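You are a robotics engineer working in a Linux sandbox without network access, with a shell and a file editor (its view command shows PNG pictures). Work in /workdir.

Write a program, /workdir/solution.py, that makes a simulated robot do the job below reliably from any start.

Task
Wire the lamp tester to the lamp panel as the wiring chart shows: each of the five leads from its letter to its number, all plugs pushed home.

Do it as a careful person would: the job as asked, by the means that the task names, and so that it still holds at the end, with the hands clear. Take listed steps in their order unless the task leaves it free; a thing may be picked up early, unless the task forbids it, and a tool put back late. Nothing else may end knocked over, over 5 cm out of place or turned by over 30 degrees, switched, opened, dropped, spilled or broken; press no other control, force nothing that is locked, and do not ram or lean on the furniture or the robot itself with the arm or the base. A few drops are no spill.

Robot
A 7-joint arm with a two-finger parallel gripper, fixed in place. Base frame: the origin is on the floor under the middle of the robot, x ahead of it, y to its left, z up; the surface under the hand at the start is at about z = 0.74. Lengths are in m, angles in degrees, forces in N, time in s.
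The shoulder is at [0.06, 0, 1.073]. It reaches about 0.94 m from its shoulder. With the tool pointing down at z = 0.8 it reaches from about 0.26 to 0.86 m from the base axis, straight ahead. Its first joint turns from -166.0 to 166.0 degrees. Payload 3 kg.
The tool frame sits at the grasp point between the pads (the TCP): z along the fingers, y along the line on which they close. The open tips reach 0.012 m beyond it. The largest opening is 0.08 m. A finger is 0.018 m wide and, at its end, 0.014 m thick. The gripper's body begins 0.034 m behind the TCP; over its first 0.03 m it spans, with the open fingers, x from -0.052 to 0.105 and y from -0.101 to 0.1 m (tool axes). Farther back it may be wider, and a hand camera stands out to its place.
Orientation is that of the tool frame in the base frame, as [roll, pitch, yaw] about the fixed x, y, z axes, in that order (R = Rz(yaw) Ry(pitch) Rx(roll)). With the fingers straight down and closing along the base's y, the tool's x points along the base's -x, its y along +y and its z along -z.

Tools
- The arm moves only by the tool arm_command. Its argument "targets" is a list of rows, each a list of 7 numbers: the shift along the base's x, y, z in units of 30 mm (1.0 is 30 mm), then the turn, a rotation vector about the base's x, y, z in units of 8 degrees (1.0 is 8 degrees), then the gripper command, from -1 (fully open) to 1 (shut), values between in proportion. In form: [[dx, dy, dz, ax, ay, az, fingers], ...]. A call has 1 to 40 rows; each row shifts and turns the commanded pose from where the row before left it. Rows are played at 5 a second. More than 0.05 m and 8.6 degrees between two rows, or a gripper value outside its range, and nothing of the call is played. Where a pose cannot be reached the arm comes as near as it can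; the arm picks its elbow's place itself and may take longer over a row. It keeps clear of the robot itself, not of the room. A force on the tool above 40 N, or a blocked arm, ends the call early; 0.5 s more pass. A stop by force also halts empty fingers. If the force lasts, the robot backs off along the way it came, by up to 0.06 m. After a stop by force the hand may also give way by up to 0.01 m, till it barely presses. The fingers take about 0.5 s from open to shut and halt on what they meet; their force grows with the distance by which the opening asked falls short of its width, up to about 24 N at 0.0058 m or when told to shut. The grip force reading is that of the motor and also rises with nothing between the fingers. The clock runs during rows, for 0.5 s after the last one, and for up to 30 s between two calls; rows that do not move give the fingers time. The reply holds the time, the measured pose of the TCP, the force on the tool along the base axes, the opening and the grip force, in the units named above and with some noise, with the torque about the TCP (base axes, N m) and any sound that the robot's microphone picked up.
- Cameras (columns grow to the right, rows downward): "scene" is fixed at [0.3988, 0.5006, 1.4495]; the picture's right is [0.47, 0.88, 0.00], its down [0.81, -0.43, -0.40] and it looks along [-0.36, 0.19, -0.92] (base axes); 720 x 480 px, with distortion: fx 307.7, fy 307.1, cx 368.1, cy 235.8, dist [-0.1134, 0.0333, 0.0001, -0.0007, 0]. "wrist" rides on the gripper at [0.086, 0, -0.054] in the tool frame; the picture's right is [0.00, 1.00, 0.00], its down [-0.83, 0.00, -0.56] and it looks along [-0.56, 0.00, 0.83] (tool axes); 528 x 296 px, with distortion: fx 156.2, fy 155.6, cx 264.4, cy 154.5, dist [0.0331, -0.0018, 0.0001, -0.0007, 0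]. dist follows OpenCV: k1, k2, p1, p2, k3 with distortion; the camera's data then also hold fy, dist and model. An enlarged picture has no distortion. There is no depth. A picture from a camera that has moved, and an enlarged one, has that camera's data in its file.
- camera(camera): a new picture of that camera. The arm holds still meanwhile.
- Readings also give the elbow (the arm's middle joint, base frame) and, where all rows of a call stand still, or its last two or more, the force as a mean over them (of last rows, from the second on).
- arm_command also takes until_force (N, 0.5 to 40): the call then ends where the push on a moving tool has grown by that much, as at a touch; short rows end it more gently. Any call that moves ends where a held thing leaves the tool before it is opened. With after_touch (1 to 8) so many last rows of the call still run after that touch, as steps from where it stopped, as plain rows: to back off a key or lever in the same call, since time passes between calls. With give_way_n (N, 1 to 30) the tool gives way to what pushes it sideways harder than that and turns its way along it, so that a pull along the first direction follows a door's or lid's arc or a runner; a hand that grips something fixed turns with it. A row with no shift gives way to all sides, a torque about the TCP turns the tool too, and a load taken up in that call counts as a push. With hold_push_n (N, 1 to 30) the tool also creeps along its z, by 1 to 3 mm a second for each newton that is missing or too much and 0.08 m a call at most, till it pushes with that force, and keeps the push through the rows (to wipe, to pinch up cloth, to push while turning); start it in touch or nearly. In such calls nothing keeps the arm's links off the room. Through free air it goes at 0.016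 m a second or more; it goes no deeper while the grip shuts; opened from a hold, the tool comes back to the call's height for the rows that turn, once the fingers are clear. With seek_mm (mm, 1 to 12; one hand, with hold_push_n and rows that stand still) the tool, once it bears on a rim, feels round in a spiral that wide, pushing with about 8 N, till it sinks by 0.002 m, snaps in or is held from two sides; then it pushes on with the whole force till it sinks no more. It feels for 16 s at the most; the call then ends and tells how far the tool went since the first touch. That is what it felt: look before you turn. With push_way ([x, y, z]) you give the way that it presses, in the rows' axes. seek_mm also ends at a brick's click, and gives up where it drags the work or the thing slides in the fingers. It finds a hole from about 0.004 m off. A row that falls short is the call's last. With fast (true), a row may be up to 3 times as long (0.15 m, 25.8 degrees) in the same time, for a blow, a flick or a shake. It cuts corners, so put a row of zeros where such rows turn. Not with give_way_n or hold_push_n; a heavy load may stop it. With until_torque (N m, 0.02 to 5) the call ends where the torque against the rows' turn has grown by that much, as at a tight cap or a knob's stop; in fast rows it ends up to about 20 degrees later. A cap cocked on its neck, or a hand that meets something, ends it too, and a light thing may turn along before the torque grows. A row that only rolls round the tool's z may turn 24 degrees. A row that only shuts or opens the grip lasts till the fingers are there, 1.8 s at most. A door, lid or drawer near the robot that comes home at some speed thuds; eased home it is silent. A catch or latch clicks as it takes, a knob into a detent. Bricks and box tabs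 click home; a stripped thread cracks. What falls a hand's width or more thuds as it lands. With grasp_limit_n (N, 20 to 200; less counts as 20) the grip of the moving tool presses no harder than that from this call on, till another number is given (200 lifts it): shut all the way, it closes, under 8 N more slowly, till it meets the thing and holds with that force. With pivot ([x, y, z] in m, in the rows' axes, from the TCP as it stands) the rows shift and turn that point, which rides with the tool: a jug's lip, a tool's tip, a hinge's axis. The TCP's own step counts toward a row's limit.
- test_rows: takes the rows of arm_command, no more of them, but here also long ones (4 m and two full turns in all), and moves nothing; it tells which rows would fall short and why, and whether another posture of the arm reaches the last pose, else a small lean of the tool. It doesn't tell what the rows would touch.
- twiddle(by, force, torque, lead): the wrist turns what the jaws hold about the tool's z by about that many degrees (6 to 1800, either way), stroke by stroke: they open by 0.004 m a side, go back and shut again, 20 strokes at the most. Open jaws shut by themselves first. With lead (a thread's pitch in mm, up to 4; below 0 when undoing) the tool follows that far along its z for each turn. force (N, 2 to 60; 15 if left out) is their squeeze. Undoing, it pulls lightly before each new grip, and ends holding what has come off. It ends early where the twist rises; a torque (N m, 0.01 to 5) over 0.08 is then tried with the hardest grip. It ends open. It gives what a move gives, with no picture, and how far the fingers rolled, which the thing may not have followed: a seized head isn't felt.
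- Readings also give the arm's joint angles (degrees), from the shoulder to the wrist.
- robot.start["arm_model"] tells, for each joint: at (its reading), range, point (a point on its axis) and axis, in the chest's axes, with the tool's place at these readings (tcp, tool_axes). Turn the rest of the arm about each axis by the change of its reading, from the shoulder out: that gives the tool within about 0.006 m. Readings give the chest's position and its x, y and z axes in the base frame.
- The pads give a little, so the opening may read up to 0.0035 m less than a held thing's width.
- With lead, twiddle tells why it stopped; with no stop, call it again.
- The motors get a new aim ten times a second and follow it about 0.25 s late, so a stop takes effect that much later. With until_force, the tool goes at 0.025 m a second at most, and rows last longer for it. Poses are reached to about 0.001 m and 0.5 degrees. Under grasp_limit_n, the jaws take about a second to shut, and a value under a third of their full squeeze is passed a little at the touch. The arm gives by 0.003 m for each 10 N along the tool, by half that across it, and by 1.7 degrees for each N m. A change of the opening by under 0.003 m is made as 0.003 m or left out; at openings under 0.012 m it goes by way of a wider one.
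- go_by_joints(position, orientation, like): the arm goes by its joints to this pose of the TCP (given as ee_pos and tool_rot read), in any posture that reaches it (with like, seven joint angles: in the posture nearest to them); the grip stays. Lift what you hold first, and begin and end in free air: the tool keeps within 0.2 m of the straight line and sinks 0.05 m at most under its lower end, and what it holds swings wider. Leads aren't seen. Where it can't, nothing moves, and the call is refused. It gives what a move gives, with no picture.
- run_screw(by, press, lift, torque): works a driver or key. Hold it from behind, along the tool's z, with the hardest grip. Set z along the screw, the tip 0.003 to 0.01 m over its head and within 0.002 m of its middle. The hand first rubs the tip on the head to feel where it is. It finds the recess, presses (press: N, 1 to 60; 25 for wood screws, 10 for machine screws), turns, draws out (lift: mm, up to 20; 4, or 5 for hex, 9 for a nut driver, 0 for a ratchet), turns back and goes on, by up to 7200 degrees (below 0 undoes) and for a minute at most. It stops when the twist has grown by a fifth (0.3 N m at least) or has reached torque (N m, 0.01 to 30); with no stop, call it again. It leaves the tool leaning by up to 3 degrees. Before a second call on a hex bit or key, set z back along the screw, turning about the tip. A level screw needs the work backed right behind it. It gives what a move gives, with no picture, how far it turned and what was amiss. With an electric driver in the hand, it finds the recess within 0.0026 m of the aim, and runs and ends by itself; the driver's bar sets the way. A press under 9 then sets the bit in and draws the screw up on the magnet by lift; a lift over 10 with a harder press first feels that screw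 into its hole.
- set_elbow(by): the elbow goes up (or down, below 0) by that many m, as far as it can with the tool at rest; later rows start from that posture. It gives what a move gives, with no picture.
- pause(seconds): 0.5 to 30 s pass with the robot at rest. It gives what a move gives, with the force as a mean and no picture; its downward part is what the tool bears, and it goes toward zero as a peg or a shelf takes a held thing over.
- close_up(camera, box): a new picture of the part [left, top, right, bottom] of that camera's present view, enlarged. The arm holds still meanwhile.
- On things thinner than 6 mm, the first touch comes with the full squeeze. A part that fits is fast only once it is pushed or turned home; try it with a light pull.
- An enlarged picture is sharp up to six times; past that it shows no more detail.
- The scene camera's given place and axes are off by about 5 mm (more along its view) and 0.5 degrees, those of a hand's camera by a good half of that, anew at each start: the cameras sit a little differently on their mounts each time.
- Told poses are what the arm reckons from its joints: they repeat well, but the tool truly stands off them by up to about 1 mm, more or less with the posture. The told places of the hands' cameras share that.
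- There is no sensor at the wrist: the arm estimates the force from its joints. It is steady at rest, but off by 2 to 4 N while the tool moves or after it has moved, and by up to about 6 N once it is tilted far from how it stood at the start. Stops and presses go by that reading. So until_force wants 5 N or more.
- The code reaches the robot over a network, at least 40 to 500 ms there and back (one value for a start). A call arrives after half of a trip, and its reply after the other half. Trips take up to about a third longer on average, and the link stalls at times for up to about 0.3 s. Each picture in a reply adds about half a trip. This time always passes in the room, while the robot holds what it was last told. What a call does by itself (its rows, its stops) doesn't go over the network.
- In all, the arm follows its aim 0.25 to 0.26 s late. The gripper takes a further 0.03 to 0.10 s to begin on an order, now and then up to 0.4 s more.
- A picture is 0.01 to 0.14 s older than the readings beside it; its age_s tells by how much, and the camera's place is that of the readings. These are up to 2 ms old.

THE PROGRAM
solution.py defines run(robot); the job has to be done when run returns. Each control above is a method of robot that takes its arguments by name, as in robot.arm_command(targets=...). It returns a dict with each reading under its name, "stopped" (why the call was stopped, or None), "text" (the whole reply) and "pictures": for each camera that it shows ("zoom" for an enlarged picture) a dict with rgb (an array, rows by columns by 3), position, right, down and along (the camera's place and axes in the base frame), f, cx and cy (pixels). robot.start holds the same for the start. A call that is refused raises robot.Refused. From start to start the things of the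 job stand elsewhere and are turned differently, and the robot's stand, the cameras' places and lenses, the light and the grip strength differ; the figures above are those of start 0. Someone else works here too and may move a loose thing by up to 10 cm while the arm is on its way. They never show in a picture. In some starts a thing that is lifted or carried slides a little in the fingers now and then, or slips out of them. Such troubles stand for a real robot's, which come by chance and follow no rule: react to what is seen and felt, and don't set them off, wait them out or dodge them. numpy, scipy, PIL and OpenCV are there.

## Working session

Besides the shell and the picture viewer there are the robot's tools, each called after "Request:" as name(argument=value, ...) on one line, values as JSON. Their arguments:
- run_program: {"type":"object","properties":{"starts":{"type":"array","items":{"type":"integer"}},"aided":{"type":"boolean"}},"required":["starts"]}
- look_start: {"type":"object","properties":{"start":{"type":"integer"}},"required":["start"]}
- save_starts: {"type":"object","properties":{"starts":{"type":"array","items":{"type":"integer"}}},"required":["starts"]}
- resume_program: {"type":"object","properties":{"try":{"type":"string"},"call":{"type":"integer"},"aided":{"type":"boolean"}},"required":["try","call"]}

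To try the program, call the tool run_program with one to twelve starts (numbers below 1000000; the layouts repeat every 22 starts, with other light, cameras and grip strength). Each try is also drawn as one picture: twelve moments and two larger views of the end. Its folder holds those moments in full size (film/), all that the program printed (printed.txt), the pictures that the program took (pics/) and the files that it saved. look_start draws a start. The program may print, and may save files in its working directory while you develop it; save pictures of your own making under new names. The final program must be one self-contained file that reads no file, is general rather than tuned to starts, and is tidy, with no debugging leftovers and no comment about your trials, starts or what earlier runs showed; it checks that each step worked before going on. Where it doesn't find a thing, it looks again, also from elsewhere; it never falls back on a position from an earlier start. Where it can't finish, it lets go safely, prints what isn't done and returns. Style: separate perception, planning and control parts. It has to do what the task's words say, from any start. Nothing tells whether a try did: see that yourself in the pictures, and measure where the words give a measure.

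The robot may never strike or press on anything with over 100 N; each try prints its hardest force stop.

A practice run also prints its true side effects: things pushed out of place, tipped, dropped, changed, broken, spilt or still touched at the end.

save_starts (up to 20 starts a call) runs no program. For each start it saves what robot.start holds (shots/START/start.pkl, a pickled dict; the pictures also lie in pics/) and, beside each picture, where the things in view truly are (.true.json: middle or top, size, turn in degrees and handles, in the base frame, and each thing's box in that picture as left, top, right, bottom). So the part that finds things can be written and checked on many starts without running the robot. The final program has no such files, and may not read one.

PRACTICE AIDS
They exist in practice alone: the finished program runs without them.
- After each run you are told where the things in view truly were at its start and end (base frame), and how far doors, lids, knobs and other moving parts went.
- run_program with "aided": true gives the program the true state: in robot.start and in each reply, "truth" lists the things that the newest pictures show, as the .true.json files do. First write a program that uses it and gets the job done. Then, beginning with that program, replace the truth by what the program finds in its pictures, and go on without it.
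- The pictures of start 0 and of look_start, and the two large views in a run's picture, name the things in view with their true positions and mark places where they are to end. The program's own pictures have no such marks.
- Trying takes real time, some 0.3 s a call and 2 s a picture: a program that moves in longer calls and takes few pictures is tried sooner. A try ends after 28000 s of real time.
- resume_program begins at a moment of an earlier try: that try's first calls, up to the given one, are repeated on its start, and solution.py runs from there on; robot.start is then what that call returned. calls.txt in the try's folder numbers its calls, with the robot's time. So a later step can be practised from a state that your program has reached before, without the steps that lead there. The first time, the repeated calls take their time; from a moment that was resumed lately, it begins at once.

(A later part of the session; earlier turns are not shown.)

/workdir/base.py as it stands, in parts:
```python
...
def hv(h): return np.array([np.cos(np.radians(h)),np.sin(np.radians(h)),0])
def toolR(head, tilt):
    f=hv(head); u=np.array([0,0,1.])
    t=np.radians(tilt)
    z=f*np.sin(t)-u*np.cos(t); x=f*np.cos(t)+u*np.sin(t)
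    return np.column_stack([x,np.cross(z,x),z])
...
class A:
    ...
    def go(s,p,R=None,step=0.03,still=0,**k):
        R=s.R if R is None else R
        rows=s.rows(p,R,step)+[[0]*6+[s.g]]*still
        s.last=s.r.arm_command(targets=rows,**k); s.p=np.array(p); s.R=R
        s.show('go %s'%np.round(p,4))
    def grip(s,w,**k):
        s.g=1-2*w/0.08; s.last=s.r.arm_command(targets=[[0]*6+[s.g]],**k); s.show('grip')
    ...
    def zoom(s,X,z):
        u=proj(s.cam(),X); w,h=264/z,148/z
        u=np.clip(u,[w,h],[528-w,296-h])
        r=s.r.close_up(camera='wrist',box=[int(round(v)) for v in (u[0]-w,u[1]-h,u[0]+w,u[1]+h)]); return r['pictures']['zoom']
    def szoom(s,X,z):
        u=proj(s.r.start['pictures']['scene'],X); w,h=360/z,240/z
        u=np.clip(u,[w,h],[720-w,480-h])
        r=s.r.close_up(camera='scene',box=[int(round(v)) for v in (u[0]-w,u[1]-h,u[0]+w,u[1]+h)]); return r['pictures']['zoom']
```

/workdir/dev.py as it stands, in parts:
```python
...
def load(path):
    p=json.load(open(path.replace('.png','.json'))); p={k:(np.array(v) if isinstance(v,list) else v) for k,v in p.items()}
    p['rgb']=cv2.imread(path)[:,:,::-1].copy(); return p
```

View /workdir/v/a.png

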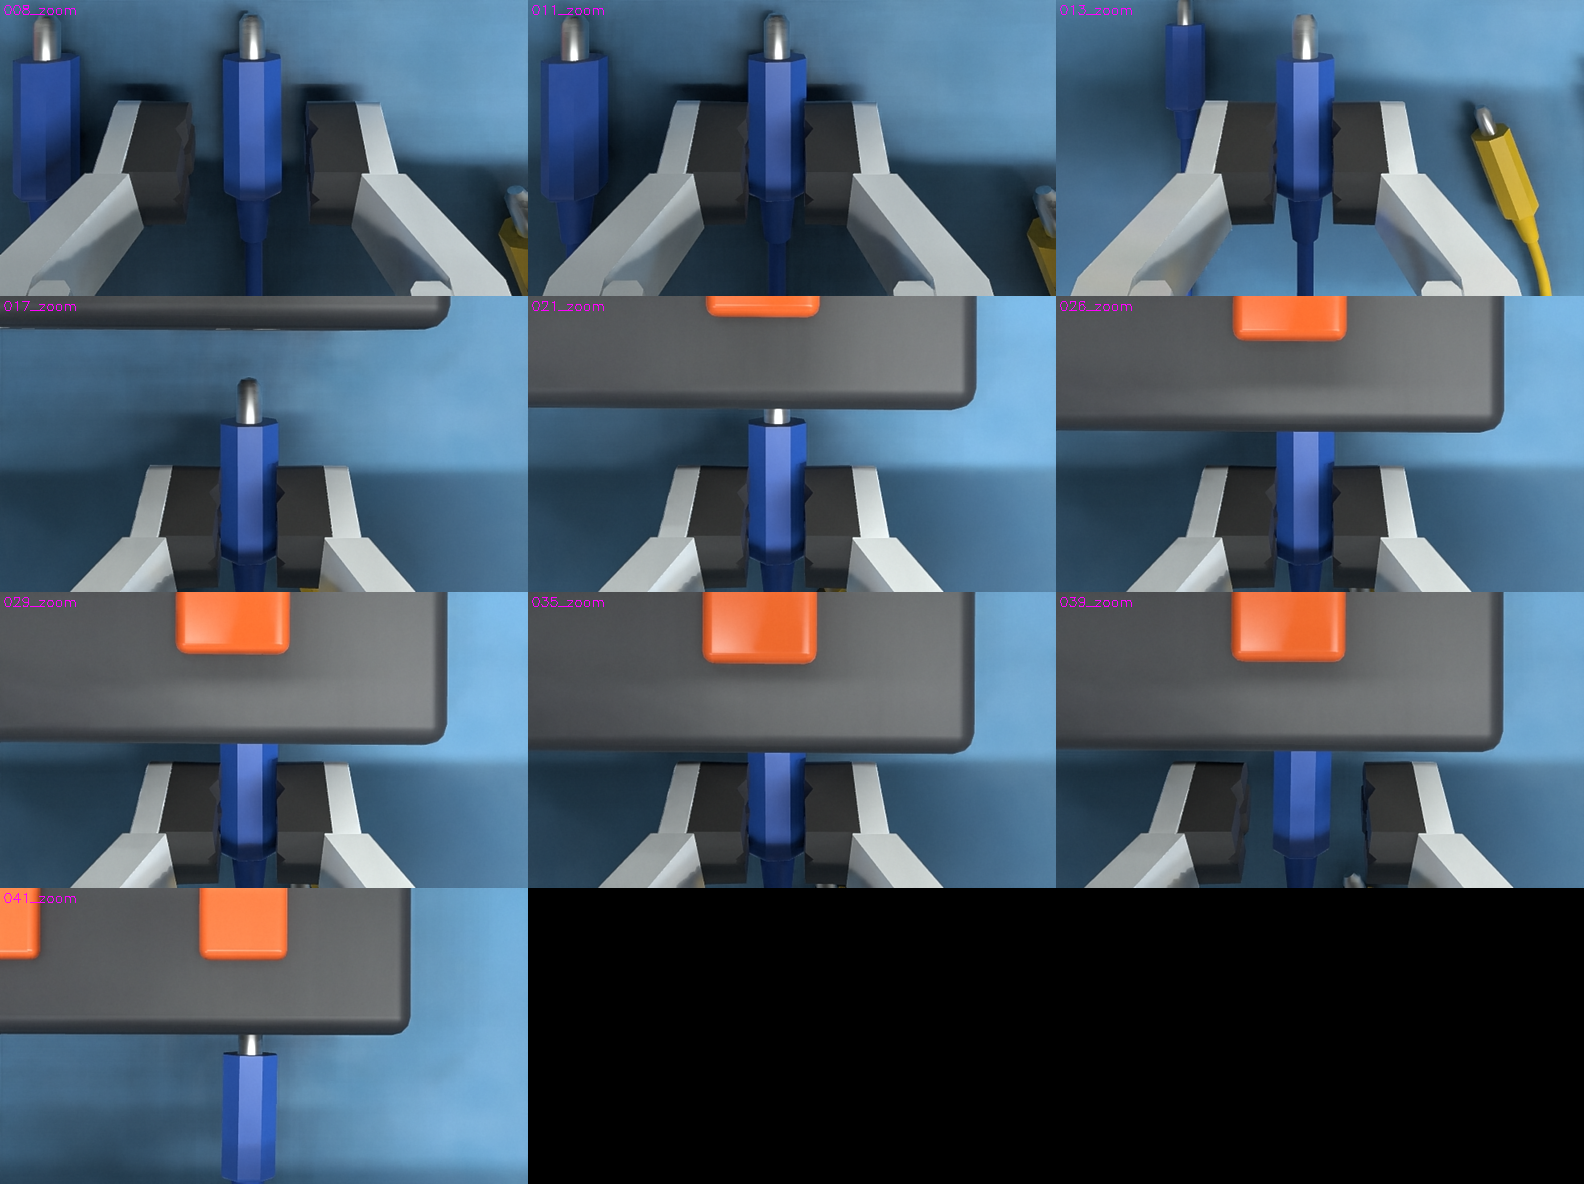

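View /workdir/v/b.png

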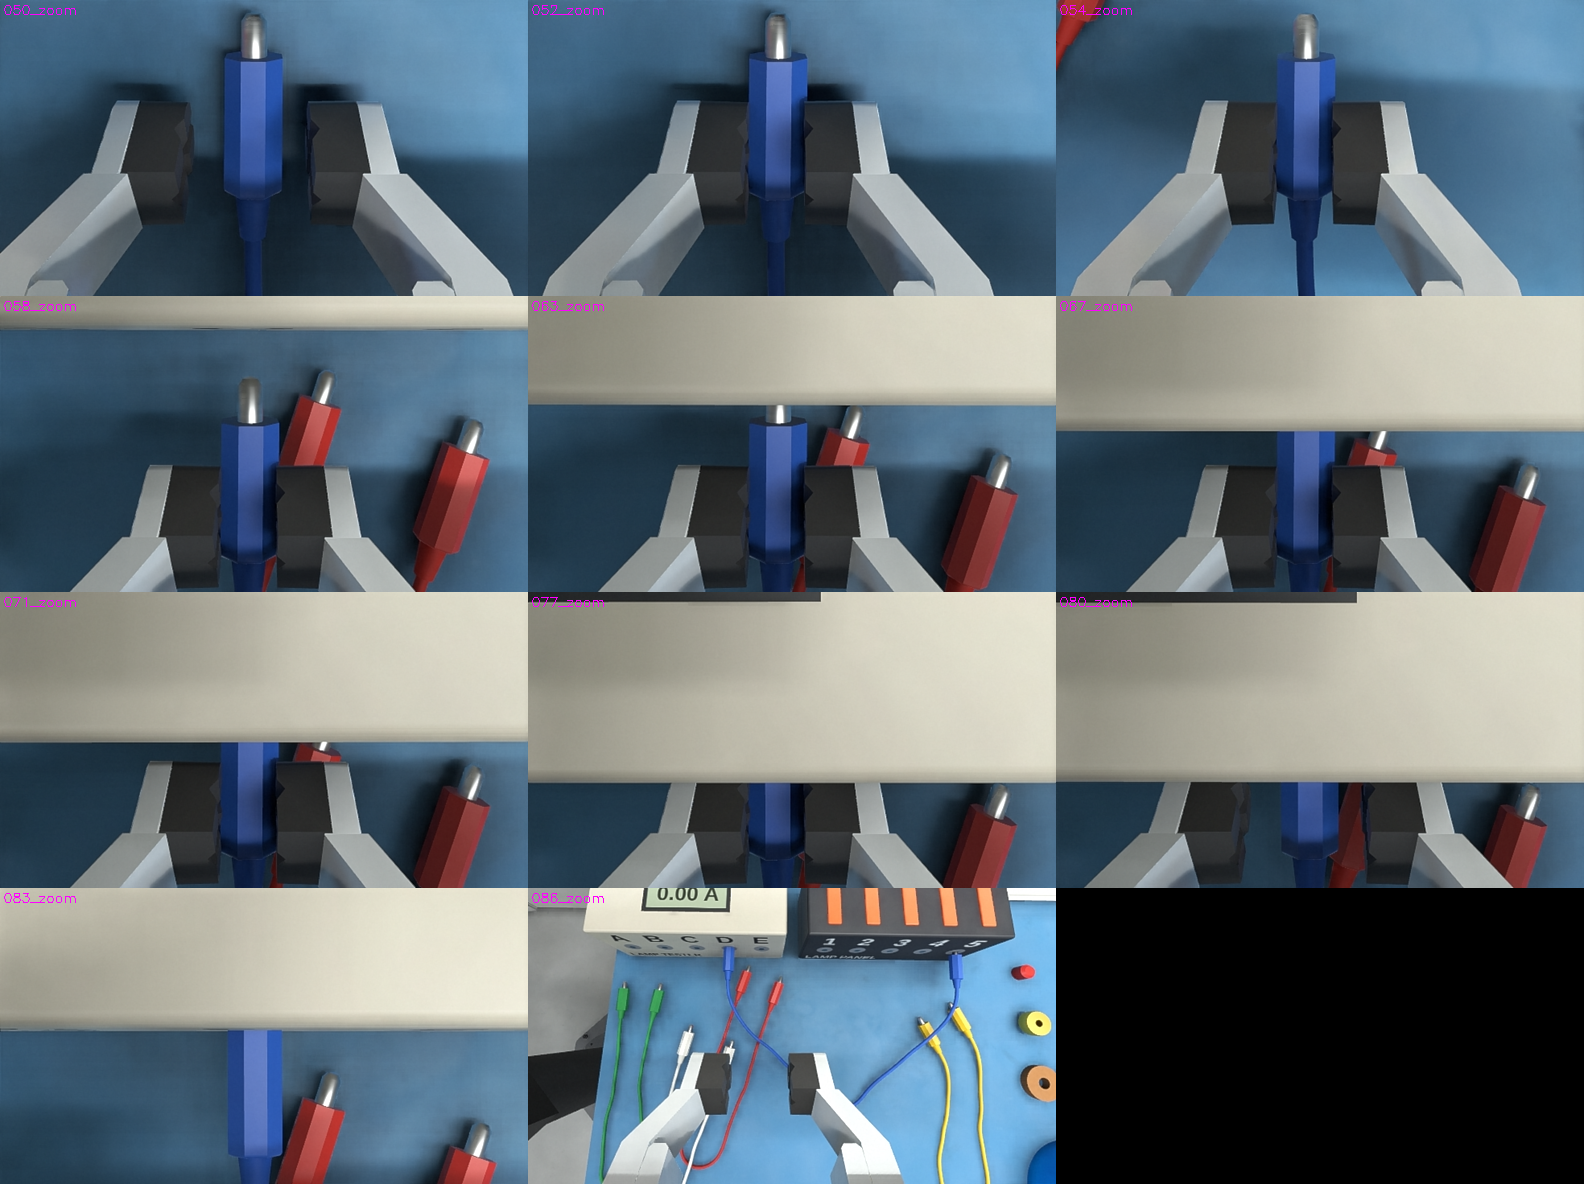

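```bash
cd /workdir; mkdir -p src; cat > src/00_head.py <<'EOF'
"""Wire the lamp tester to the lamp panel as the wiring chart shows.

The file has four parts: the shapes of the things, perception, planning and control.
Lengths are in metres and angles in degrees, in the base frame unless told otherwise.
"""
from dataclasses import dataclass, field, replace

import cv2
import numpy as np
from scipy import ndimage
from scipy.optimize import least_squares, linear_sum_assignment
from scipy.spatial.transform import Rotation

# ======================================================================================
# Shapes of the things
# ======================================================================================

UP = np.array([0.0, 0.0, 1.0])
BENCH_Z = 0.74

BOX_LENGTH, BOX_DEPTH, BOX_HEIGHT = 0.204, 0.078, 0.086
SOCKET_PITCH, SOCKET_HEIGHT, RING_RADIUS = 0.038, 0.040, 0.009
SOCKET_OFFSETS = SOCKET_PITCH * np.arange(-2, 3)
LAMP_WIDTH, LAMP_LENGTH, LAMP_HEIGHT = 0.013, 0.060, 0.088

PLUG_RADIUS, BODY_HALF = 0.006, 0.014
PIN_RADIUS, PIN_END, BOOT_END = 0.0027, 0.024, -0.024
CORD_RADIUS = 0.0018
COLOURS = ("red", "yellow", "green", "blue", "white")

CAMERA_PLACE = np.array([0.086, 0.0, -0.054])
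CAMERA_AXES = np.array([[0.0, -0.827, -0.562], [1.0, 0.0, 0.0], [0.0, -0.562, 0.827]])
CAMERA_LEAN = 34.2


def level(heading):
    """The horizontal unit vector with that heading."""
    return np.array([np.cos(np.radians(heading)), np.sin(np.radians(heading)), 0.0])


def heading_of(vector):
    return float(np.degrees(np.arctan2(vector[1], vector[0])))


def wrap(angle):
    return (angle + 180.0) % 360.0 - 180.0


def tool_axes(heading, tilt):
    """Tool axes with the fingers leaning by tilt towards the heading, camera in front."""
    ahead, lean = level(heading), np.radians(tilt)
    z = ahead * np.sin(lean) - UP * np.cos(lean)
    x = ahead * np.cos(lean) + UP * np.sin(lean)
    return np.column_stack([x, np.cross(z, x), z])


@dataclass
class Box:
    """A box with five sockets: the middle socket, and the heading that leads into it."""
    centre: np.ndarray
    heading: float

    @property
    def inward(self):
        return level(self.heading)

    @property
    def right(self):
        return level(self.heading - 90.0)

    def socket(self, index):
        return self.centre + SOCKET_OFFSETS[index] * self.right


class Trouble(Exception):
    """A step did not work."""

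EOF
cat > src/10_view.py <<'EOF'

# ======================================================================================
# Perception
# ======================================================================================

class View:
    """A picture with its camera; mount is the camera's shift and turn from its told place."""

    def __init__(self, picture, mount=None):
        self.picture = picture
        self.rgb = np.asarray(picture["rgb"], np.float32)
        self.focal = np.array([picture["f"], picture.get("fy", picture["f"])], float)
        self.middle = np.array([picture["cx"], picture["cy"]], float)
        self.dist = np.asarray(picture.get("dist", np.zeros(5)), float)
        self.position, self.axes = self.mounted(picture, mount)

    @staticmethod
    def mounted(picture, mount):
        position = np.asarray(picture["position"], float)
        axes = np.column_stack([picture["right"], picture["down"], picture["along"]])
        if mount is None:
            return position, axes
        return position + axes @ mount[:3], axes @ Rotation.from_rotvec(mount[3:]).as_matrix()

    def pixels(self, points):
        local = (np.asarray(points) - self.position) @ self.axes
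        flat = local[..., :2] / np.maximum(local[..., 2:], 1e-4)
        square = (flat ** 2).sum(-1, keepdims=True)
        bent = flat * (1.0 + self.dist[0] * square + self.dist[1] * square ** 2)
        return np.where(square < 5.0, bent * self.focal + self.middle, -1e3)

    def sample(self, points):
        """The colours at a two-dimensional array of points, and which of them are in view."""
        pixels = self.pixels(points).astype(np.float32)
        size = np.array(self.rgb.shape[1::-1]) - 1
        seen = ((pixels >= 0) & (pixels <= size)).all(-1)
        colours = cv2.remap(self.rgb, pixels, None, cv2.INTER_LINEAR,
                            borderMode=cv2.BORDER_REPLICATE)
        return colours, seen


class Sheet:
    """A grid of cells on a plane, laid out like a picture round a middle point."""

    def __init__(self, middle, right, up, width, height, cell):
        self.middle, self.right, self.up, self.cell = np.asarray(middle), right, up, cell
        self.half = np.round([width / cell / 2, height / cell / 2]).astype(int)
        self.shape = (2 * self.half[1] + 1, 2 * self.half[0] + 1)

    @classmethod
    def flat(cls, middle, heading, width, height, cell):
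        return cls(middle, level(heading - 90.0), level(heading), width, height, cell)

    def points(self, cells=None):
        if cells is None:
            cells = np.stack(np.meshgrid(np.arange(self.shape[1]), np.arange(self.shape[0])), -1)
        offset = (np.asarray(cells, float) - self.half) * self.cell
        return self.middle + offset[..., :1] * self.right - offset[..., 1:] * self.up

    def cells(self, points):
        offset = np.asarray(points) - self.middle
        return np.stack([offset @ self.right, -offset @ self.up], -1) / self.cell + self.half


def ramp(value, low, high):
    """Rises from 0 at low to 1 at high."""
    return np.clip((value - low) / (high - low), 0.0, 1.0)


def hue_logs(rgb):
    """Red and blue against green, as logarithms: these change little in a shadow."""
    logs = np.log(rgb + 6.0)
    return logs[..., 0] - logs[..., 1], logs[..., 2] - logs[..., 1]


def turned_pattern(pattern, heading, reach, cell):
    """A filter for a flat sheet, from a pattern over (ahead, aside) turned from the sheet's up."""
    steps = np.arange(-round(reach / cell), round(reach / cell) + 1) * cell
    right, up = np.meshgrid(steps, -steps)
    turn = np.radians(heading)
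    ahead = up * np.cos(turn) - right * np.sin(turn)
    aside = right * np.cos(turn) + up * np.sin(turn)
    return pattern(ahead, aside).astype(np.float32)


def contrast(inside, outside):
    """Filter weights that give the mean over one region less the mean over another."""
    return inside / inside.sum() - outside / outside.sum()

EOF
cat > src/20_boxes.py <<'EOF'

# ---- the two boxes --------------------------------------------------------------------

def lamp_pattern(ahead, aside):
    off_lamp = np.abs(aside[..., None] - SOCKET_OFFSETS).min(-1)
    lamps = (off_lamp < LAMP_WIDTH / 2) & (np.abs(ahead) < LAMP_LENGTH / 2)
    top = (np.abs(aside) < BOX_LENGTH / 2 + 0.01) & (np.abs(ahead) < BOX_DEPTH / 2 + 0.01)
    return contrast(lamps, top & ~lamps)


def find_panel(view):
    """The lamp panel, by the five orange lamps on its top, or None. It faces the robot."""
    sheet = Sheet.flat([0.2, 0.0, BENCH_Z + LAMP_HEIGHT], 90.0, 1.6, 2.0, 0.004)
    rgb, seen = view.sample(sheet.points())
    red, blue = hue_logs(rgb)
    orange = (ramp(red, 0.2, 0.45) * ramp(-blue, 0.1, 0.35) * ramp(rgb[..., 0], 70, 130) * seen)
    best = (0.0, None, None)
    for turn in range(0, 180, 3):
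        match = cv2.filter2D(orange.astype(np.float32), -1,
                             turned_pattern(lamp_pattern, turn, 0.125, sheet.cell))
        _, score, _, cell = cv2.minMaxLoc(match)
        if score > best[0]:
            best = (score, cell, 90.0 + turn)
    score, cell, heading = best
    if score < 0.4:
        return None, score
    top = sheet.points(cell)
    if level(heading) @ top < 0:
        heading += 180.0
    centre = top - level(heading) * BOX_DEPTH / 2 - UP * (LAMP_HEIGHT - SOCKET_HEIGHT)
    return Box(centre, wrap(heading)), score


def display_pattern(ahead, aside):
    glass = (np.abs(aside) < 0.039) & (np.abs(ahead) < 0.014)
    frame = (np.abs(aside) < 0.043) & (np.abs(ahead) < 0.018)
    top = (np.abs(aside) < BOX_LENGTH / 2) & (np.abs(ahead) < BOX_DEPTH / 2)
    return np.where(top, np.where(glass, 0.7, np.where(frame, 0.15, 1.0)), 0.4)


def find_tester(view, panel):
    """The lamp tester, by its pale top with a framed display, near the panel; or None."""
    middle = panel.centre + UP * (BOX_HEIGHT - SOCKET_HEIGHT) + panel.inward * BOX_DEPTH / 2
    sheet = Sheet.flat(middle, panel.heading, 0.9, 0.4, 0.002)
    rgb, _ = view.sample(sheet.points())
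    pale = rgb[..., :2].min(-1)
    best = (0.0, None, None)
    for turn in range(-20, 21, 2):
        pattern = turned_pattern(display_pattern, turn, 0.108, sheet.cell)[26:-26]
        _, score, _, cell = cv2.minMaxLoc(cv2.matchTemplate(pale, pattern, cv2.TM_CCOEFF_NORMED))
        if score > best[0]:
            best = (score, np.add(cell, np.array(pattern.shape[::-1]) // 2), panel.heading + turn)
    score, cell, heading = best
    if score < 0.5:
        return None, score
    centre = sheet.points(cell) - level(heading) * BOX_DEPTH / 2 - UP * (BOX_HEIGHT - SOCKET_HEIGHT)
    return Box(centre, heading), score


def ring_rim(rgb, guess, radius):
    """The middle of a socket's ring, from its rim in a square-on picture; None if unclear."""
    angles = np.linspace(0.0, 2.0 * np.pi, 60, endpoint=False)
    spokes = np.column_stack([np.cos(angles), np.sin(angles)])
    radii = radius * np.linspace(0.62, 1.4, 48)
    middle = np.asarray(guess, float)
    for _ in range(3):
        cells = middle + spokes[:, None] * radii[:, None]
        rings = cv2.remap(rgb, cells.astype(np.float32), None, cv2.INTER_LINEAR)
        change = np.median(rings[:, -10:], (0, 1)) - np.median(rings[:, :10], (0, 1))
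        if np.linalg.norm(change) < 8.0:
            return None
        slope = ndimage.gaussian_filter1d(rings @ change, 2.0, axis=1, order=1)
        weight = np.maximum(slope - 0.5 * slope.max(1, keepdims=True), 0.0) + 1e-9
        rim = weight @ radii / weight.sum(1)
        shape = np.column_stack([spokes, np.ones(len(angles)), np.cos(2 * angles), np.sin(2 * angles)])
        fit = least_squares(lambda terms: shape @ terms - rim, [0, 0, radius, 0, 0],
                            loss="soft_l1", f_scale=0.01 * radius)
        middle = middle + fit.x[:2]
    round_enough = np.median(np.abs(fit.fun)) < 0.03 * radius and abs(fit.x[2] / radius - 1) < 0.15
    return middle if round_enough else None


def find_sockets(view, box):
    """The pixels of the box's sockets, by their index, in a view of its front."""
    sheet = Sheet(box.centre, box.right, UP, 0.26, 0.07, 0.0004)
    rgb, seen = view.sample(sheet.points())
    radius = RING_RADIUS / sheet.cell
    smooth = cv2.GaussianBlur(rgb[..., 0], (0, 0), 1.5)
    steps = np.arange(-35, 36)
    distance = np.hypot(*np.meshgrid(steps, steps)) / radius
    ring = contrast((distance > 0.55) & (distance < 0.95), (distance > 1.05) & (distance < 1.45))
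    disc = np.abs(cv2.filter2D(np.log(smooth + 20.0), -1, ring.astype(np.float32))) * seen
    slack = ndimage.maximum_filter(disc, 11)
    shifts = np.round(SOCKET_OFFSETS / sheet.cell).astype(int)
    row = sum(np.roll(slack, -shift, axis=1) for shift in shifts)
    row[:, np.abs(np.arange(sheet.shape[1]) - sheet.half[0]) > 0.018 / sheet.cell] = 0.0
    row[np.abs(np.arange(sheet.shape[0]) - sheet.half[1]) > 0.016 / sheet.cell] = 0.0
    column, line = cv2.minMaxLoc(ndimage.uniform_filter(row, 5))[3]
    found = {}
    for index, shift in enumerate(shifts):
        corner = np.array([column + shift - 10, line - 10])
        near = disc[corner[1]:corner[1] + 21, corner[0]:corner[0] + 21]
        guess = corner + cv2.minMaxLoc(near)[3]
        if seen[guess[1] - 30:guess[1] + 31, guess[0] - 30:guess[0] + 31].all():
            middle = ring_rim(rgb, guess, radius)
            if middle is not None:
                found[index] = view.pixels(sheet.points(middle))
    return found


def adjust(sightings, boxes, mount):
    """Fits the boxes and the hand camera's mount to the sockets seen from several poses.

    A sighting is (picture, number of the box, {index of the socket: pixel}). Each picture
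    may be off by a small shift of its own, as the told poses are.
    """
    def unpack(terms):
        return terms[:6], [Box(terms[6 + 4 * n:9 + 4 * n], terms[9 + 4 * n]) for n in range(2)]

    def misses(terms):
        trial_mount, trial_boxes = unpack(terms)
        shifts = terms[14:].reshape(-1, 3)
        parts = [trial_mount[:3] / 0.003, trial_mount[3:] / 0.006, shifts.ravel() / 0.0003,
                 [(trial_boxes[0].centre[2] - trial_boxes[1].centre[2]) / 0.0005],
                 [(trial_boxes[0].centre[2] - BENCH_Z - SOCKET_HEIGHT) / 0.005]]
        for (picture, number, pixels), shift in zip(sightings, shifts):
            position, axes = View.mounted(picture, trial_mount)
            local = (np.array([trial_boxes[number].socket(i) for i in pixels]) - position - shift) @ axes
            seen = (np.array(list(pixels.values())) - [picture["cx"], picture["cy"]]) / picture["f"]
            parts.append(((local[:, :2] / local[:, 2:] - seen) / 0.0008).ravel())
        return np.concatenate(parts)

    start = np.concatenate([mount] + [[*box.centre, box.heading] for box in boxes]
                           + [np.zeros(3 * len(sightings))])
    fit = least_squares(misses, start, x_scale="jac", loss="soft_l1", f_scale=2.0)
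    return *unpack(fit.x), float(np.sqrt(np.mean(fit.fun ** 2)))

EOF
cat src/00_head.py src/10_view.py src/20_boxes.py > lib.py
cat > t3.py <<'EOF'
from lib import *
import pickle,json,time
np.set_printoptions(suppress=True,precision=3)
for i in range(22):
    d=pickle.load(open(f'shots/{i}/start.pkl','rb'))
    s=''
    for c in ('wrist','scene'):
        t=time.time();v=View(d['pictures'][c]); b,sc=find_panel(v)
        s+=f' {c} {sc:.2f} '+(f'{b.centre[:2]} {b.heading}' if b else '')
        if b:
            tb,sc=find_tester(v,b); s+=f' T {sc:.2f} '+(f'{(tb.centre-b.centre)@b.right:.3f} {(tb.centre-b.centre)@b.inward:.3f} {tb.heading-b.heading}' if tb else '')
    th=json.load(open(f'shots/{i}/pics/000_scene.true.json'))['things']
    print(i,s,round(time.time()-t,1),min(x['centre'][2] for x in th if 'plug' in x['name']))
EOF
python3 t3.py
```

```text
0  wrist 0.26  scene 0.81 [0.324 0.684] 135.0 T 0.77 -0.229 0.000 -2.0 0.8 0.746
1  wrist 0.90 [0.456 0.68 ] 135.0 T 0.52 -0.224 -0.004 0.0 scene 0.48 [0.462 0.651] 132.0 T 0.51 -0.083 0.076 4.0 0.8 0.746
2  wrist 0.94 [0.316 0.68 ] 135.0 T 0.53 -0.233 -0.019 -10.0 scene 0.22  0.7 0.746
3  wrist 0.62 [0.244 0.74 ] 135.0 T 0.84 -0.222 -0.000 0.0 scene 0.82 [0.252 0.752] 135.0 T 0.81 -0.224 -0.000 0.0 0.8 0.746
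4  wrist 0.80 [0.389 0.678] 138.0 T 0.53 -0.017 0.145 14.0 scene 0.35  0.7 0.746
5  wrist 0.87 [0.32  0.612] 135.0 T 0.49  scene 0.35  0.7 0.746
6  wrist 0.76 [0.244 0.676] 135.0 T 0.45  scene 0.92 [0.252 0.684] 135.0 T 0.82 -0.225 0.002 -2.0 0.8 0.746
7  wrist 0.28  scene 0.48 [0.332 0.62 ] 135.0 T 0.83 -0.187 -0.002 2.0 0.7 0.746
8  wrist 0.71 [0.28  0.724] 135.0 T 0.51 0.200 0.022 0.0 scene 0.26  0.7 0.746
9  wrist 0.28  scene 0.88 [0.32  0.612] 135.0 T 0.80 -0.223 0.000 2.0 0.8 0.746
10  wrist 0.56 [0.42  0.644] 135.0 T 0.83 -0.225 0.000 -2.0 scene 0.53 [0.424 0.648] 135.0 T 0.82 -0.224 -0.002 0.0 0.8 0.746
11  wrist 0.86 [0.28  0.712] 135.0 T 0.78 -0.227 0.004 -2.0 scene 0.88 [0.288 0.712] 135.0 T 0.80 -0.225 0.004 -2.0 0.8 0.746
12  wrist 0.52 [0.316 0.68 ] 135.0 T 0.77 -0.225 0.000 -2.0 scene 0.34  0.7 0.746
13  wrist 0.91 [0.316 0.68 ] 135.0 T 0.49  scene 0.95 [0.316 0.684] 135.0 T 0.66 -0.229 -0.002 -2.0 0.8 0.746
14  wrist 0.25  scene 0.32  0.7 0.746
15  wrist 0.80 [0.352 0.72 ] 135.0 T 0.83 -0.225 0.000 2.0 scene 0.83 [0.352 0.712] 135.0 T 0.82 -0.221 0.000 2.0 0.8 0.746
16  wrist 0.27  scene 0.31  0.8 0.746
17  wrist 0.78 [0.384 0.684] 135.0 T 0.80 -0.225 -0.004 2.0 scene 0.34  0.7 0.746
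18  wrist 0.65 [0.212 0.716] 135.0 T 0.80 -0.225 0.000 2.0 scene 0.46 [0.21  0.699] 132.0 T 0.50 -0.221 -0.010 2.0 0.8 0.746
19  wrist 0.73 [0.285 0.642] 138.0 T 0.44  scene 0.26  0.7 0.746
20  wrist 0.72 [0.362 0.699] 132.0 T 0.52 -0.220 -0.034 0.0 scene 0.06  0.8 0.746
21  wrist 0.30  scene 0.27  0.7 0.746
```

```bash
cd /workdir; cat > t4.py <<'EOF'
from lib import *
import pickle,json,time
np.set_printoptions(suppress=True,precision=3,linewidth=200)
d=pickle.load(open('shots/0/start.pkl','rb')); M=d['arm_model']
def fk(q):
    R=np.eye(3); t=np.zeros(3)
    for a,p,ax,qq in zip(M['at'],M['point'],M['axis'],q):
        r=Rotation.from_rotvec(np.array(ax)/np.linalg.norm(ax)*np.radians(qq-a)).as_matrix(); p=np.array(p)
        t=t+R@(p-r@p); R=R@r
    return R@M['tcp']+t+[0,0,1.073], R@np.array(M['tool_axes']).T
def ik(p,R,q0=(50,45,5,95,45,45,60)):
    lo,hi=np.array(M['range']).T
    def f(q):
        a,b=fk(q); return np.r_[(a-p)*1000,Rotation.from_matrix(b@R.T).as_rotvec(degrees=True)*3,q[2]*0.005]
    r=least_squares(f,q0,bounds=(lo,hi)); return r.x,np.linalg.norm(r.fun[:6])
if __name__=='__main__':
  for i in range(22):
    d=pickle.load(open(f'shots/{i}/start.pkl','rb'))
    c=[find_panel(View(d['pictures'][c])) for c in ('wrist','scene')]; b=max(c,key=lambda x:x[1])[0]
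    th=json.load(open(f'shots/{i}/pics/000_scene.true.json'))['things']; tw=json.load(open(f'shots/{i}/pics/000_wrist.true.json'))['things']
    P={tuple(x['centre']):x for x in th+tw if 'plug' in x['name']}
    if b is None: b=Box(np.array([.3,.68,.78]),135); print('?',end='')
    b.heading=135; o=b.centre-0.226*b.right
    s=' '.join(f"{x['name'][0]}({(np.array(c)-o)@b.right*1000:.0f},{-(np.array(c)-o)@b.inward*1000:.0f},{wrap(x['yaw']-90-135):.0f}{'' if x['tilt']==90 and c[2]==0.746 else ' z%.0f t%d'%(c[2]*1000-746,x['tilt'])})" for c,x in sorted(P.items(),key=lambda kv:np.array(kv[0])@b.right))
    far=max(P.values(),key=lambda x:np.hypot(*x['centre'][:2]))
    q,e=ik(b.socket(4)-b.inward*0.02,tool_axes(135,35)); q2,e2=ik(np.array(far['centre'])+UP*0.01,tool_axes(far['yaw']-90,35))
    print(i,b.centre[:2],s,'| q4',q[3].round(),round(e),q2[3].round(),round(e2))
EOF
python3 t4.py
```

```text
0 [0.324 0.684] g(-106,59,0) g(-62,61,-9) w(-21,113,-14) w(31,129,-16) r(48,35,-18) r(90,48,-19) b(168,70,5) b(212,66,5) y(280,95,26) y(319,76,26) | q4 59.0 0 27.0 18
1 [0.456 0.68 ] g(-84,70,9) g(-41,64,9) r(30,140,-12) r(73,149,-12) w(110,29,-22) w(152,45,-22) b(172,139,-15) b(215,151,-15) y(296,66,-28) y(335,87,-28) | q4 27.0 29 27.0 23
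2 [0.316 0.68 ] g(-85,138,-19) g(-43,151,-19) w(-14,59,16) w(28,50,12) r(80,72,-5) r(123,79,-9) b(201,52,12) b(244,43,12) y(315,61,23) y(355,44,23) | q4 62.0 0 27.0 37
3 [0.252 0.752] g(-43,64,36) g(-8,37,36) w(10,122,-13) w(53,131,-13) r(63,60,10) r(106,52,10) b(171,170,1) b(215,170,1) y(303,144,22) y(343,128,22) | q4 39.0 0 27.0 33
4 [0.389 0.678] g(-82,47,-16) g(-40,59,-16) w(11,127,7) w(55,122,7) r(95,59,-18) r(137,73,-18) b(174,106,-7) b(218,110,-7) y(259,181,19) y(300,167,19) | q4 26.0 0 27.0 20
5 [0.32  0.612] g(-88,141,7) w(-53,60,15) g(-44,135,7) w(-10,49,15) r(56,98,2) r(100,97,2) b(138,53,4) b(182,50,4) y(283,85,25) y(322,66,25) | q4 83.0 0 57.0 0
6 [0.252 0.684] g(-82,124,-6) g(-38,128,-6) w(9,56,-8) w(53,62,-8) r(68,46,-174) r(114,44,168) b(181,42,-15) b(222,57,-21) y(277,61,-18) y(319,76,-18) | q4 74.0 0 80.0 0
7 [0.332 0.62 ] g(-63,79,1) g(-19,78,1) w(11,151,-2) r(29,59,19) w(55,152,-2) r(70,45,19) b(189,147,-10) b(232,155,-10) y(340,78,33) y(377,54,33) | q4 78.0 0 27.0 36
8 [0.28  0.724] g(-78,128,24) g(-38,109,27) r(-20,187,-16) w(10,123,-7) r(29,194,-4) w(53,130,-9) b(185,163,16) b(227,151,16) y(275,96,20) y(316,81,20) | q4 51.0 0 27.0 14
9 [0.32  0.612] g(-90,95,2) g(-46,93,2) w(9,68,20) w(51,54,14) r(87,136,-16) b(124,44,-9) r(135,138,-11) b(167,55,-11) y(255,181,-28) y(294,201,-28) | q4 83.0 0 97.0 0
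10 [0.42  0.644] g(-66,75,-4) g(-22,78,-4) w(12,54,12) w(56,45,12) r(84,177,18) r(126,163,18) b(186,101,12) b(229,91,12) y(271,163,-17) y(313,175,-17) | q4 42.0 0 54.0 0
11 [0.288 0.712] g(-85,107,-6) g(-41,111,-6) w(-4,146,13) w(39,135,13) r(97,78,15) r(139,66,15) b(188,158,34) y(205,58,11) b(224,133,34) y(248,49,11) | q4 55.0 0 72.0 0
12 [0.316 0.68 ] g(-82,95,-12) g(-38,104,-12) w(-2,144,-1) w(42,145,-1) r(83,49,-26) r(123,68,-26) b(166,81,-9) b(208,91,-19) y(258,106,-30) y(295,129,-33) | q4 62.0 0 85.0 0
13 [0.316 0.684] g(-84,118,-4) g(-40,121,-4) w(7,90,24) w(46,71,24) r(93,131,-7) r(140,141,-3) b(178,117,15) b(222,102,31) y(311,95,-22) y(352,111,-21) | q4 61.0 0 58.0 0
?14 [0.3  0.68] g(25,38,-17) g(68,51,-17) r(161,154,0) w(185,37,-24) r(205,156,-1) w(225,54,-24) b(245,163,-8) b(288,170,-8) y(345,71,13) y(388,60,13) | q4 66.0 0 27.0 38
15 [0.352 0.712] g(-81,95,5) g(-38,92,5) w(5,82,23) w(48,81,16) r(111,96,3) r(153,99,-10) b(191,154,-22) b(234,163,-21) y(278,141,13) y(321,132,13) | q4 27.0 5 27.0 25
?16 [0.3  0.68] g(31,173,-4) g(75,176,-3) w(119,128,-21) w(160,144,-21) r(214,148,11) r(257,136,14) b(292,207,-11) y(321,124,-2) b(339,218,-13) y(365,121,-5) | q4 66.0 0 41.0 0
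17 [0.384 0.684] g(-88,66,-3) g(-44,68,-3) w(0,81,-8) w(44,87,-8) r(93,158,28) r(133,138,28) b(171,64,-28) b(210,85,-28) y(330,78,-8) y(373,84,-8) | q4 27.0 1 27.0 39
18 [0.212 0.716] g(-87,114,1) g(-44,114,1) w(12,136,-5) w(56,139,-5) r(106,59,-8) r(149,65,-8) b(192,143,13) y(196,62,9) b(235,134,13) y(241,68,18) | q4 69.0 0 82.0 0
19 [0.285 0.642] g(-84,145,16) g(-42,134,16) w(-19,58,9) r(24,165,1) w(25,52,9) r(68,165,1) b(165,50,0) b(208,50,0) y(305,111,-15) y(347,122,-15) | q4 81.0 0 78.0 0
20 [0.362 0.699] g(-84,69,-7) g(-40,75,-7) w(-1,107,13) w(41,102,6) r(103,48,-18) r(145,62,-17) b(199,59,16) b(241,47,16) y(298,106,4) y(342,103,4) | q4 27.0 1 27.0 28
?21 [0.3  0.68] g(-65,58,8) g(-24,49,4) w(6,-36,-11) r(37,77,4) w(49,-27,-13) r(77,76,-3) b(118,-21,-7) b(161,-16,-7) y(288,2,-26) y(326,21,-26) | q4 66.0 0 68.0 0
```

```bash
cd /workdir; cat base.py > solution.py; cat >> solution.py <<'EOF'
def run(robot):
    a=A(robot)
    S=robot.start['pictures']['scene']; print(S['position'],S['along'])
    p=np.array([0.5,0.0,1.22])
    d=p-S['position']; h=np.degrees(np.arctan2(d[1],d[0]))
    a.go([0.5,0.2,1.15]); a.go(p)
    out=[]
    for hh,w in ((h+90,0.012),(h+180,0.012),(h+180,0.024),(h-90+360,0.012)):
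        a.go(p,toolR(hh,0),still=2); a.grip(w)
        out.append((a.szoom(p+[0,0,0.07],2.6),a.last['ee_pos'],a.last['tool_rot']))
        out.append((a.szoom(p+[0,0,0.01],6),a.last['ee_pos'],a.last['tool_rot']))
    pickle.dump(out,open('hand.pkl','wb'))
EOF
```

```text
(no output)
```

Request:
run_program(starts=[5])

```text
start 5: the program ran to its end; ended at 20 s after 18 calls; force stops 0; side effects: none; picture: runs/007_start5/film.png
truly, at the start (base frame, m): green lead middle [0.309, 0.232, 0.743]; green plug middle [0.197, 0.291, 0.746], turned -128.0 degrees; green plug middle [0.224, 0.326, 0.746], turned -128.0 degrees; white lead middle [0.284, 0.33, 0.743]; white plug middle [0.165, 0.373, 0.746], turned -120.0 degrees; white plug middle [0.187, 0.411, 0.746], turned -120.0 degrees; red lead middle [0.375, 0.353, 0.743]; red plug middle [0.269, 0.423, 0.746], turned -133.0 degrees; red plug middle [0.299, 0.455, 0.746], turned -133.0 degrees; blue lead middle [0.404, 0.447, 0.743]; blue plug middle [0.295, 0.513, 0.746], turned -131.0 degrees; blue plug middle [0.324, 0.546, 0.746], turned -131.0 degrees; yellow lead middle [0.52, 0.537, 0.743]; yellow plug middle [0.42, 0.593, 0.746], turned -110.0 degrees; yellow plug middle [0.434, 0.634, 0.746], turned -110.0 degrees
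truly, at the end (base frame, m): green lead middle [0.309, 0.232, 0.743]; green plug middle [0.197, 0.291, 0.746], turned -128.0 degrees; green plug middle [0.224, 0.326, 0.746], turned -128.0 degrees; white lead middle [0.284, 0.33, 0.743]; white plug middle [0.165, 0.373, 0.746], turned -120.0 degrees; white plug middle [0.187, 0.411, 0.746], turned -120.0 degrees; red lead middle [0.375, 0.353, 0.743]; red plug middle [0.269, 0.423, 0.746], turned -133.0 degrees; red plug middle [0.299, 0.455, 0.746], turned -133.0 degrees; blue lead middle [0.404, 0.447, 0.743]; blue plug middle [0.295, 0.513, 0.746], turned -131.0 degrees; blue plug middle [0.324, 0.546, 0.746], turned -131.0 degrees; yellow lead middle [0.52, 0.537, 0.743]; yellow plug middle [0.42, 0.593, 0.746], turned -110.0 degrees; yellow plug middle [0.434, 0.634, 0.746], turned -110.0 degrees
[ 0.4002 -0.6466  1.2919] [ 0.058   0.9652 -0.2549]
go [0.5  0.2  1.15] t 2.6 [0.5009, 0.2008, 1.1506] [179.9, -0.1, -179.9] F [1.3, -1.7, -0.4] T [0.26, 0.27, -0.06] w 0.08 0.1 J [73.3, -19.4, -43.4, 121.5, -13.6, 73.4, 35.5] stop None
go [0.5  0.   1.22] t 4.8 [0.5001, 0.0008, 1.2211] [179.9, 0.0, -179.9] F [2.4, -0.6, 0.6] T [0.11, 0.34, -0.13] w 0.08 0.0 J [63.2, -36.1, -46.8, 117.9, -25.4, 88.7, 23.0] stop None
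go [0.5  0.   1.22] t 6.2 [0.5003, 0.0003, 1.2209] [-180.0, 0.0, 171.4] F [0.9, -2.3, -0.2] T [0.25, 0.16, -0.16] w 0.08 0.2 J [60.8, -34.6, -45.6, 118.0, -23.9, 88.0, 30.3] stop None
    ['mean force: [1.13, -2.1, -0.3]']
grip t 7.4 [0.5003, 0.0003, 1.2209] [-180.0, 0.0, 171.4] F [1.0, -2.1, -0.1] T [0.23, 0.15, -0.16] w 0.0125 0.0 J [60.8, -34.6, -45.6, 118.0, -23.9, 88.0, 30.3] stop None
    ['mean force: [1.08, -2.13, -0.3]']
go [0.5  0.   1.22] t 11.2 [0.5005, 0.0009, 1.2204] [179.9, 0.1, -98.8] F [-0.3, -2.0, -0.4] T [0.4, 0.11, -0.16] w 0.0125 0.0 J [80.8, -49.9, -53.2, 116.2, -38.1, 97.3, -46.7] stop None
    ['mean force: [-0.24, -2.02, 0.03]']
grip t 12.0 [0.5005, 0.0009, 1.2204] [179.9, 0.1, -98.9] F [-0.4, -2.2, -0.2] T [0.42, 0.07, -0.15] w 0.0125 0.1 J [80.8, -49.9, -53.2, 116.2, -38.0, 97.3, -46.7] stop None
    ['mean force: [-0.32, -2.1, -0.19]']
go [0.5  0.   1.22] t 13.6 [0.5005, 0.0009, 1.2204] [179.9, 0.1, -98.9] F [-0.3, -1.9, -0.1] T [0.36, 0.09, -0.15] w 0.0125 0.2 J [80.8, -49.9, -53.2, 116.2, -38.0, 97.3, -46.7] stop None
    ['mean force: [-0.31, -2.06, -0.22]']
grip t 14.6 [0.5005, 0.0009, 1.2204] [179.9, 0.1, -98.9] F [-0.2, -2.0, -0.3] T [0.41, 0.09, -0.15] w 0.0243 0.0 J [80.8, -49.9, -53.2, 116.2, -38.0, 97.3, -46.7] stop None
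    ['mean force: [-0.29, -2.06, -0.24]']
go [0.5  0.   1.22] t 18.3 [0.5007, 0.0, 1.2209] [-179.8, 0.0, -8.7] F [1.9, -3.1, 0.2] T [0.39, 0.5, -0.04] w 0.0243 0.0 J [96.5, -67.1, -52.3, 113.9, -51.2, 110.7, -125.5] stop None
    ['mean force: [1.66, -2.98, 0.62]']
grip t 19.3 [0.5007, 0.0001, 1.2209] [-179.8, 0.0, -8.8] F [1.9, -2.9, 0.1] T [0.36, 0.49, -0.03] w 0.0125 0.0 J [96.5, -67.1, -52.3, 113.9, -51.2, 110.7, -125.5] stop None
    ['mean force: [1.89, -2.98, 0.28]']
```

```bash
cd /workdir; cat > t5.py <<'EOF'
from lib import *
import pickle
out=pickle.load(open('runs/007_start5/hand.pkl','rb'))
def show(k,axis,w,h,c0,cell,step):
    p,pos,rot=out[k]; R=Rotation.from_euler('xyz',rot,degrees=True).as_matrix()
    r=R[:,axis]; sh=Sheet(np.array(pos)+UP*c0,r,UP,w,h,cell); im,_=View(p).sample(sh.points()); im=np.clip(im,0,255).astype(np.uint8)[:,:,::-1].copy()
    for v in np.arange(-200,201,step):
        u,_=sh.cells(np.array(pos)+r*v/1000); _,y=sh.cells(np.array(pos)+UP*v/1000)
        cv2.line(im,(int(u),0),(int(u),2000),(0,255,255) if v==0 else (200,120,0),1); cv2.line(im,(0,int(y)),(2000,int(y)),(0,255,255) if v==0 else (200,120,0),1)
        cv2.putText(im,str(v),(int(u)+1,12),0,0.35,(0,0,255),1); cv2.putText(im,str(v),(1,int(y)-2),0,0.35,(0,0,255),1)
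    return im
a=np.hstack([show(0,0,0.27,0.24,0.08,0.00035,20),show(2,1,0.27,0.24,0.08,0.00035,20)])
b=np.hstack([show(1,0,0.135,0.08,0.015,0.000175,10),show(5,1,0.135,0.08,0.015,0.000175,10)])
cv2.imwrite('v/a.png',np.vstack([a,b]))
EOF
python3 t5.py
```

```text
(no output)
```

View /workdir/v/a.png

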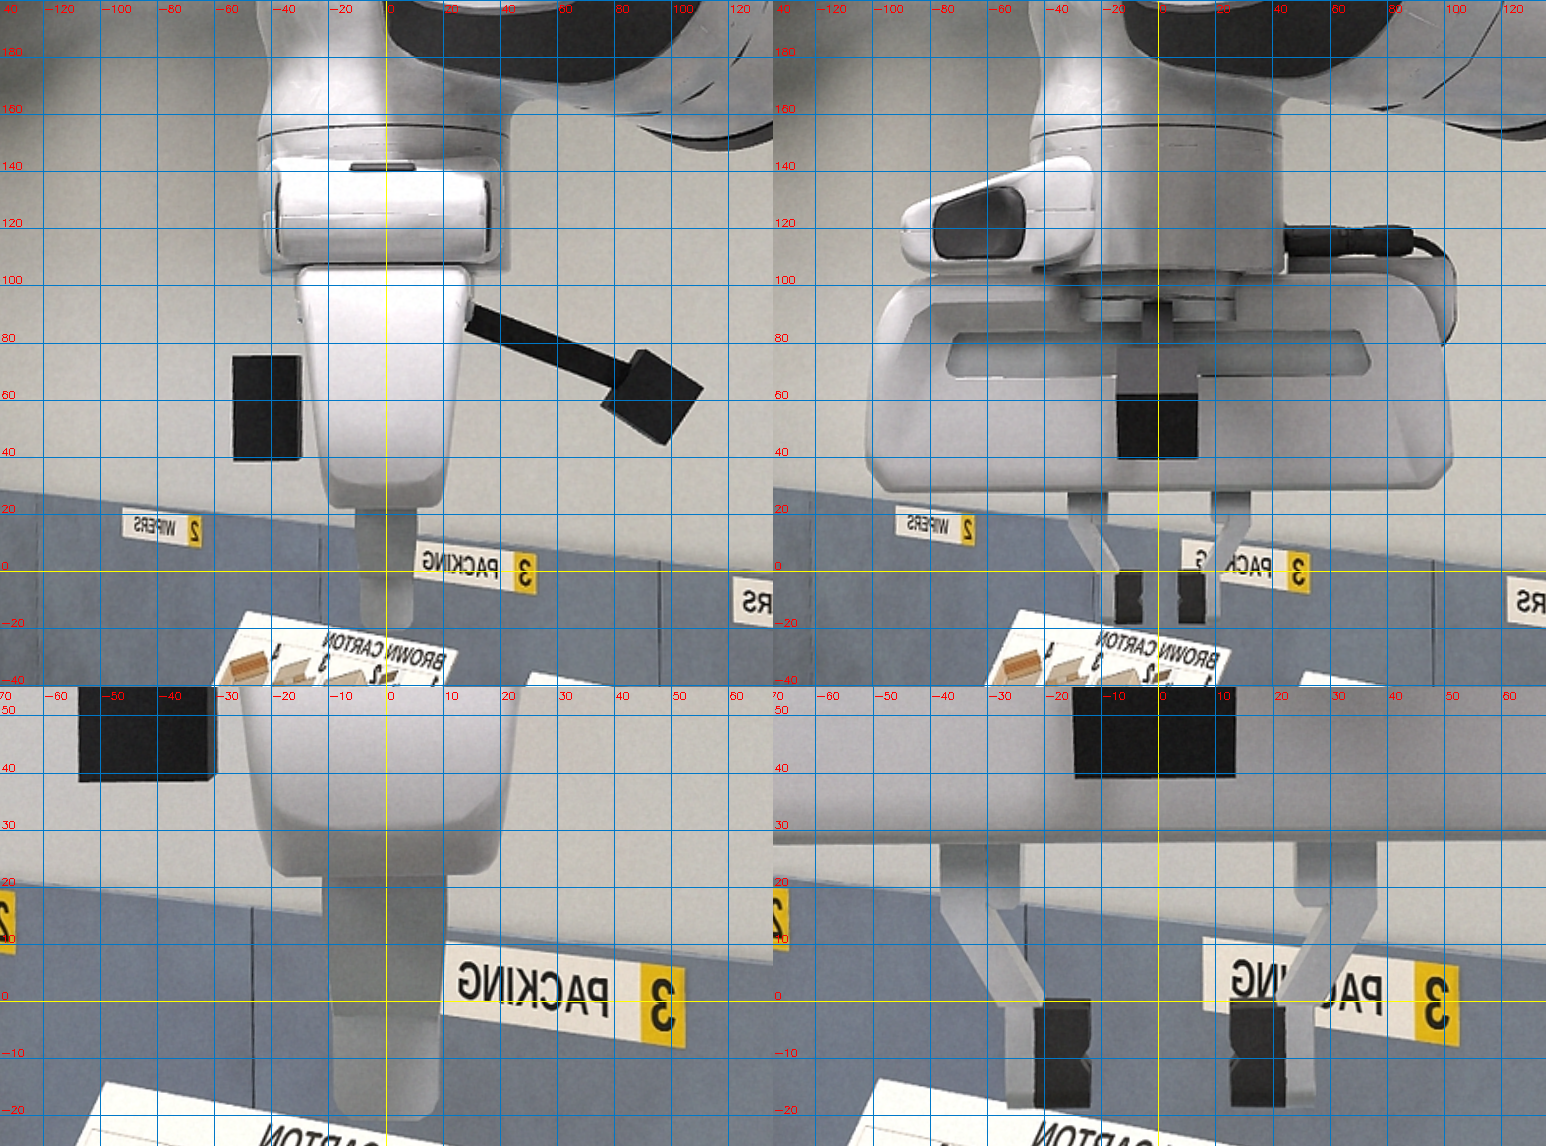

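```bash
cd /workdir; cat base.py > solution.py; cat >> solution.py <<'EOF'
def truth(robot,name):
    r=robot.camera(camera='wrist')
    return [(t['centre'],t['yaw'],t['tilt']) for t in r['truth'] if t['name']==name]
def run(robot):
    a=A(robot); H=135.0; T=30
    a.show=lambda tag='':None
    f=hv(H); r=hv(H-90); U=np.array([0,0,1.]); B=np.array([f,r,U]).T
    c=np.array([0.1611,0.5207,0.78]); c2=np.array([0.3204,0.681,0.78])
    def sync():
        a.p=np.array(a.last['ee_pos'])
    def fine(p,R=None):
        a.go(p,R,step=0.01,still=1)
        for k in range(2):
            sync()
            if np.linalg.norm(a.p-p)>0.0003: a.go(p,still=1)
    a.go([0.3,0.45,1.08],a.R)
    a.go([0.3,0.45,0.95],toolR(136,34))
    P=(0.332,0.594); h=140; S=c2-r*0.076
    G=np.array([P[0],P[1],0.7558])-hv(h)*0.006
    a.grip(0.02)
    a.go(G+U*0.04,toolR(h,T)); fine(G)
    a.grip(0); a.zoom(a.p-U*0.01+f*0.005,4)
    a.go(G+U*0.05,step=0.015)
    for dl,dz,dp,dy in [(0,0,0,0),(1.5,0,0,0),(0,1.5,0,0),(2.5,0,0,0),(0,-2.5,0,0),(0,0,6,0),(0,0,12,0),(0,0,0,8),(-3.5,0,0,0),(0,3.5,0,0)]:
        R=toolR(H+dy,T+dp); off=toolR(H,T).T@(f*0.030-U*0.0098)
        tip=S+r*dl/1000+U*dz/1000
        fine(tip-f*0.006-R@off,R)
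        F0=np.array(a.last['ft_force'])
        a.go(a.p+f*0.036,step=0.001,until_force=26)
        l=a.last; tipnow=np.array(l['ee_pos'])+R@off
        print('CASE',dl,dz,dp,dy,'tip',np.round((tipnow-S)@B*1000,1),'F',np.round((np.array(l['ft_force'])-F0)@B,1),'heard' in l['text'] and l['text'].split('heard')[1][:30],l['stopped'] and l['stopped'][:40],l['width'],list(l.keys()) if dl==1.5 else '')
        print('   ',truth(robot,'blue plug')[-2:])
        sync(); a.go(a.p,still=2);print('   hold',np.round((np.array(a.last['ee_pos'])+R@off-S)@B*1000,1),np.round((np.array(a.last['ft_force'])-F0)@B,1))
        for k in range(7):
            a.go(a.p-f*0.004,step=0.002,still=2); l=a.last
            print('   pull',np.round((np.array(l['ee_pos'])+R@off-S)@B*1000,1)[0],np.round((np.array(l['ft_force'])-F0)@B,1)[0],'heard' in l['text'] and l['text'].split('heard')[1][:12],end=';')
            if (np.array(l['ee_pos'])+R@off-S)@f<-0.003: break
        print()
        a.go(a.p-f*0.025,step=0.01); a.zoom(a.p-U*0.01+f*0.005,4)
EOF
```

```text
(no output)
```

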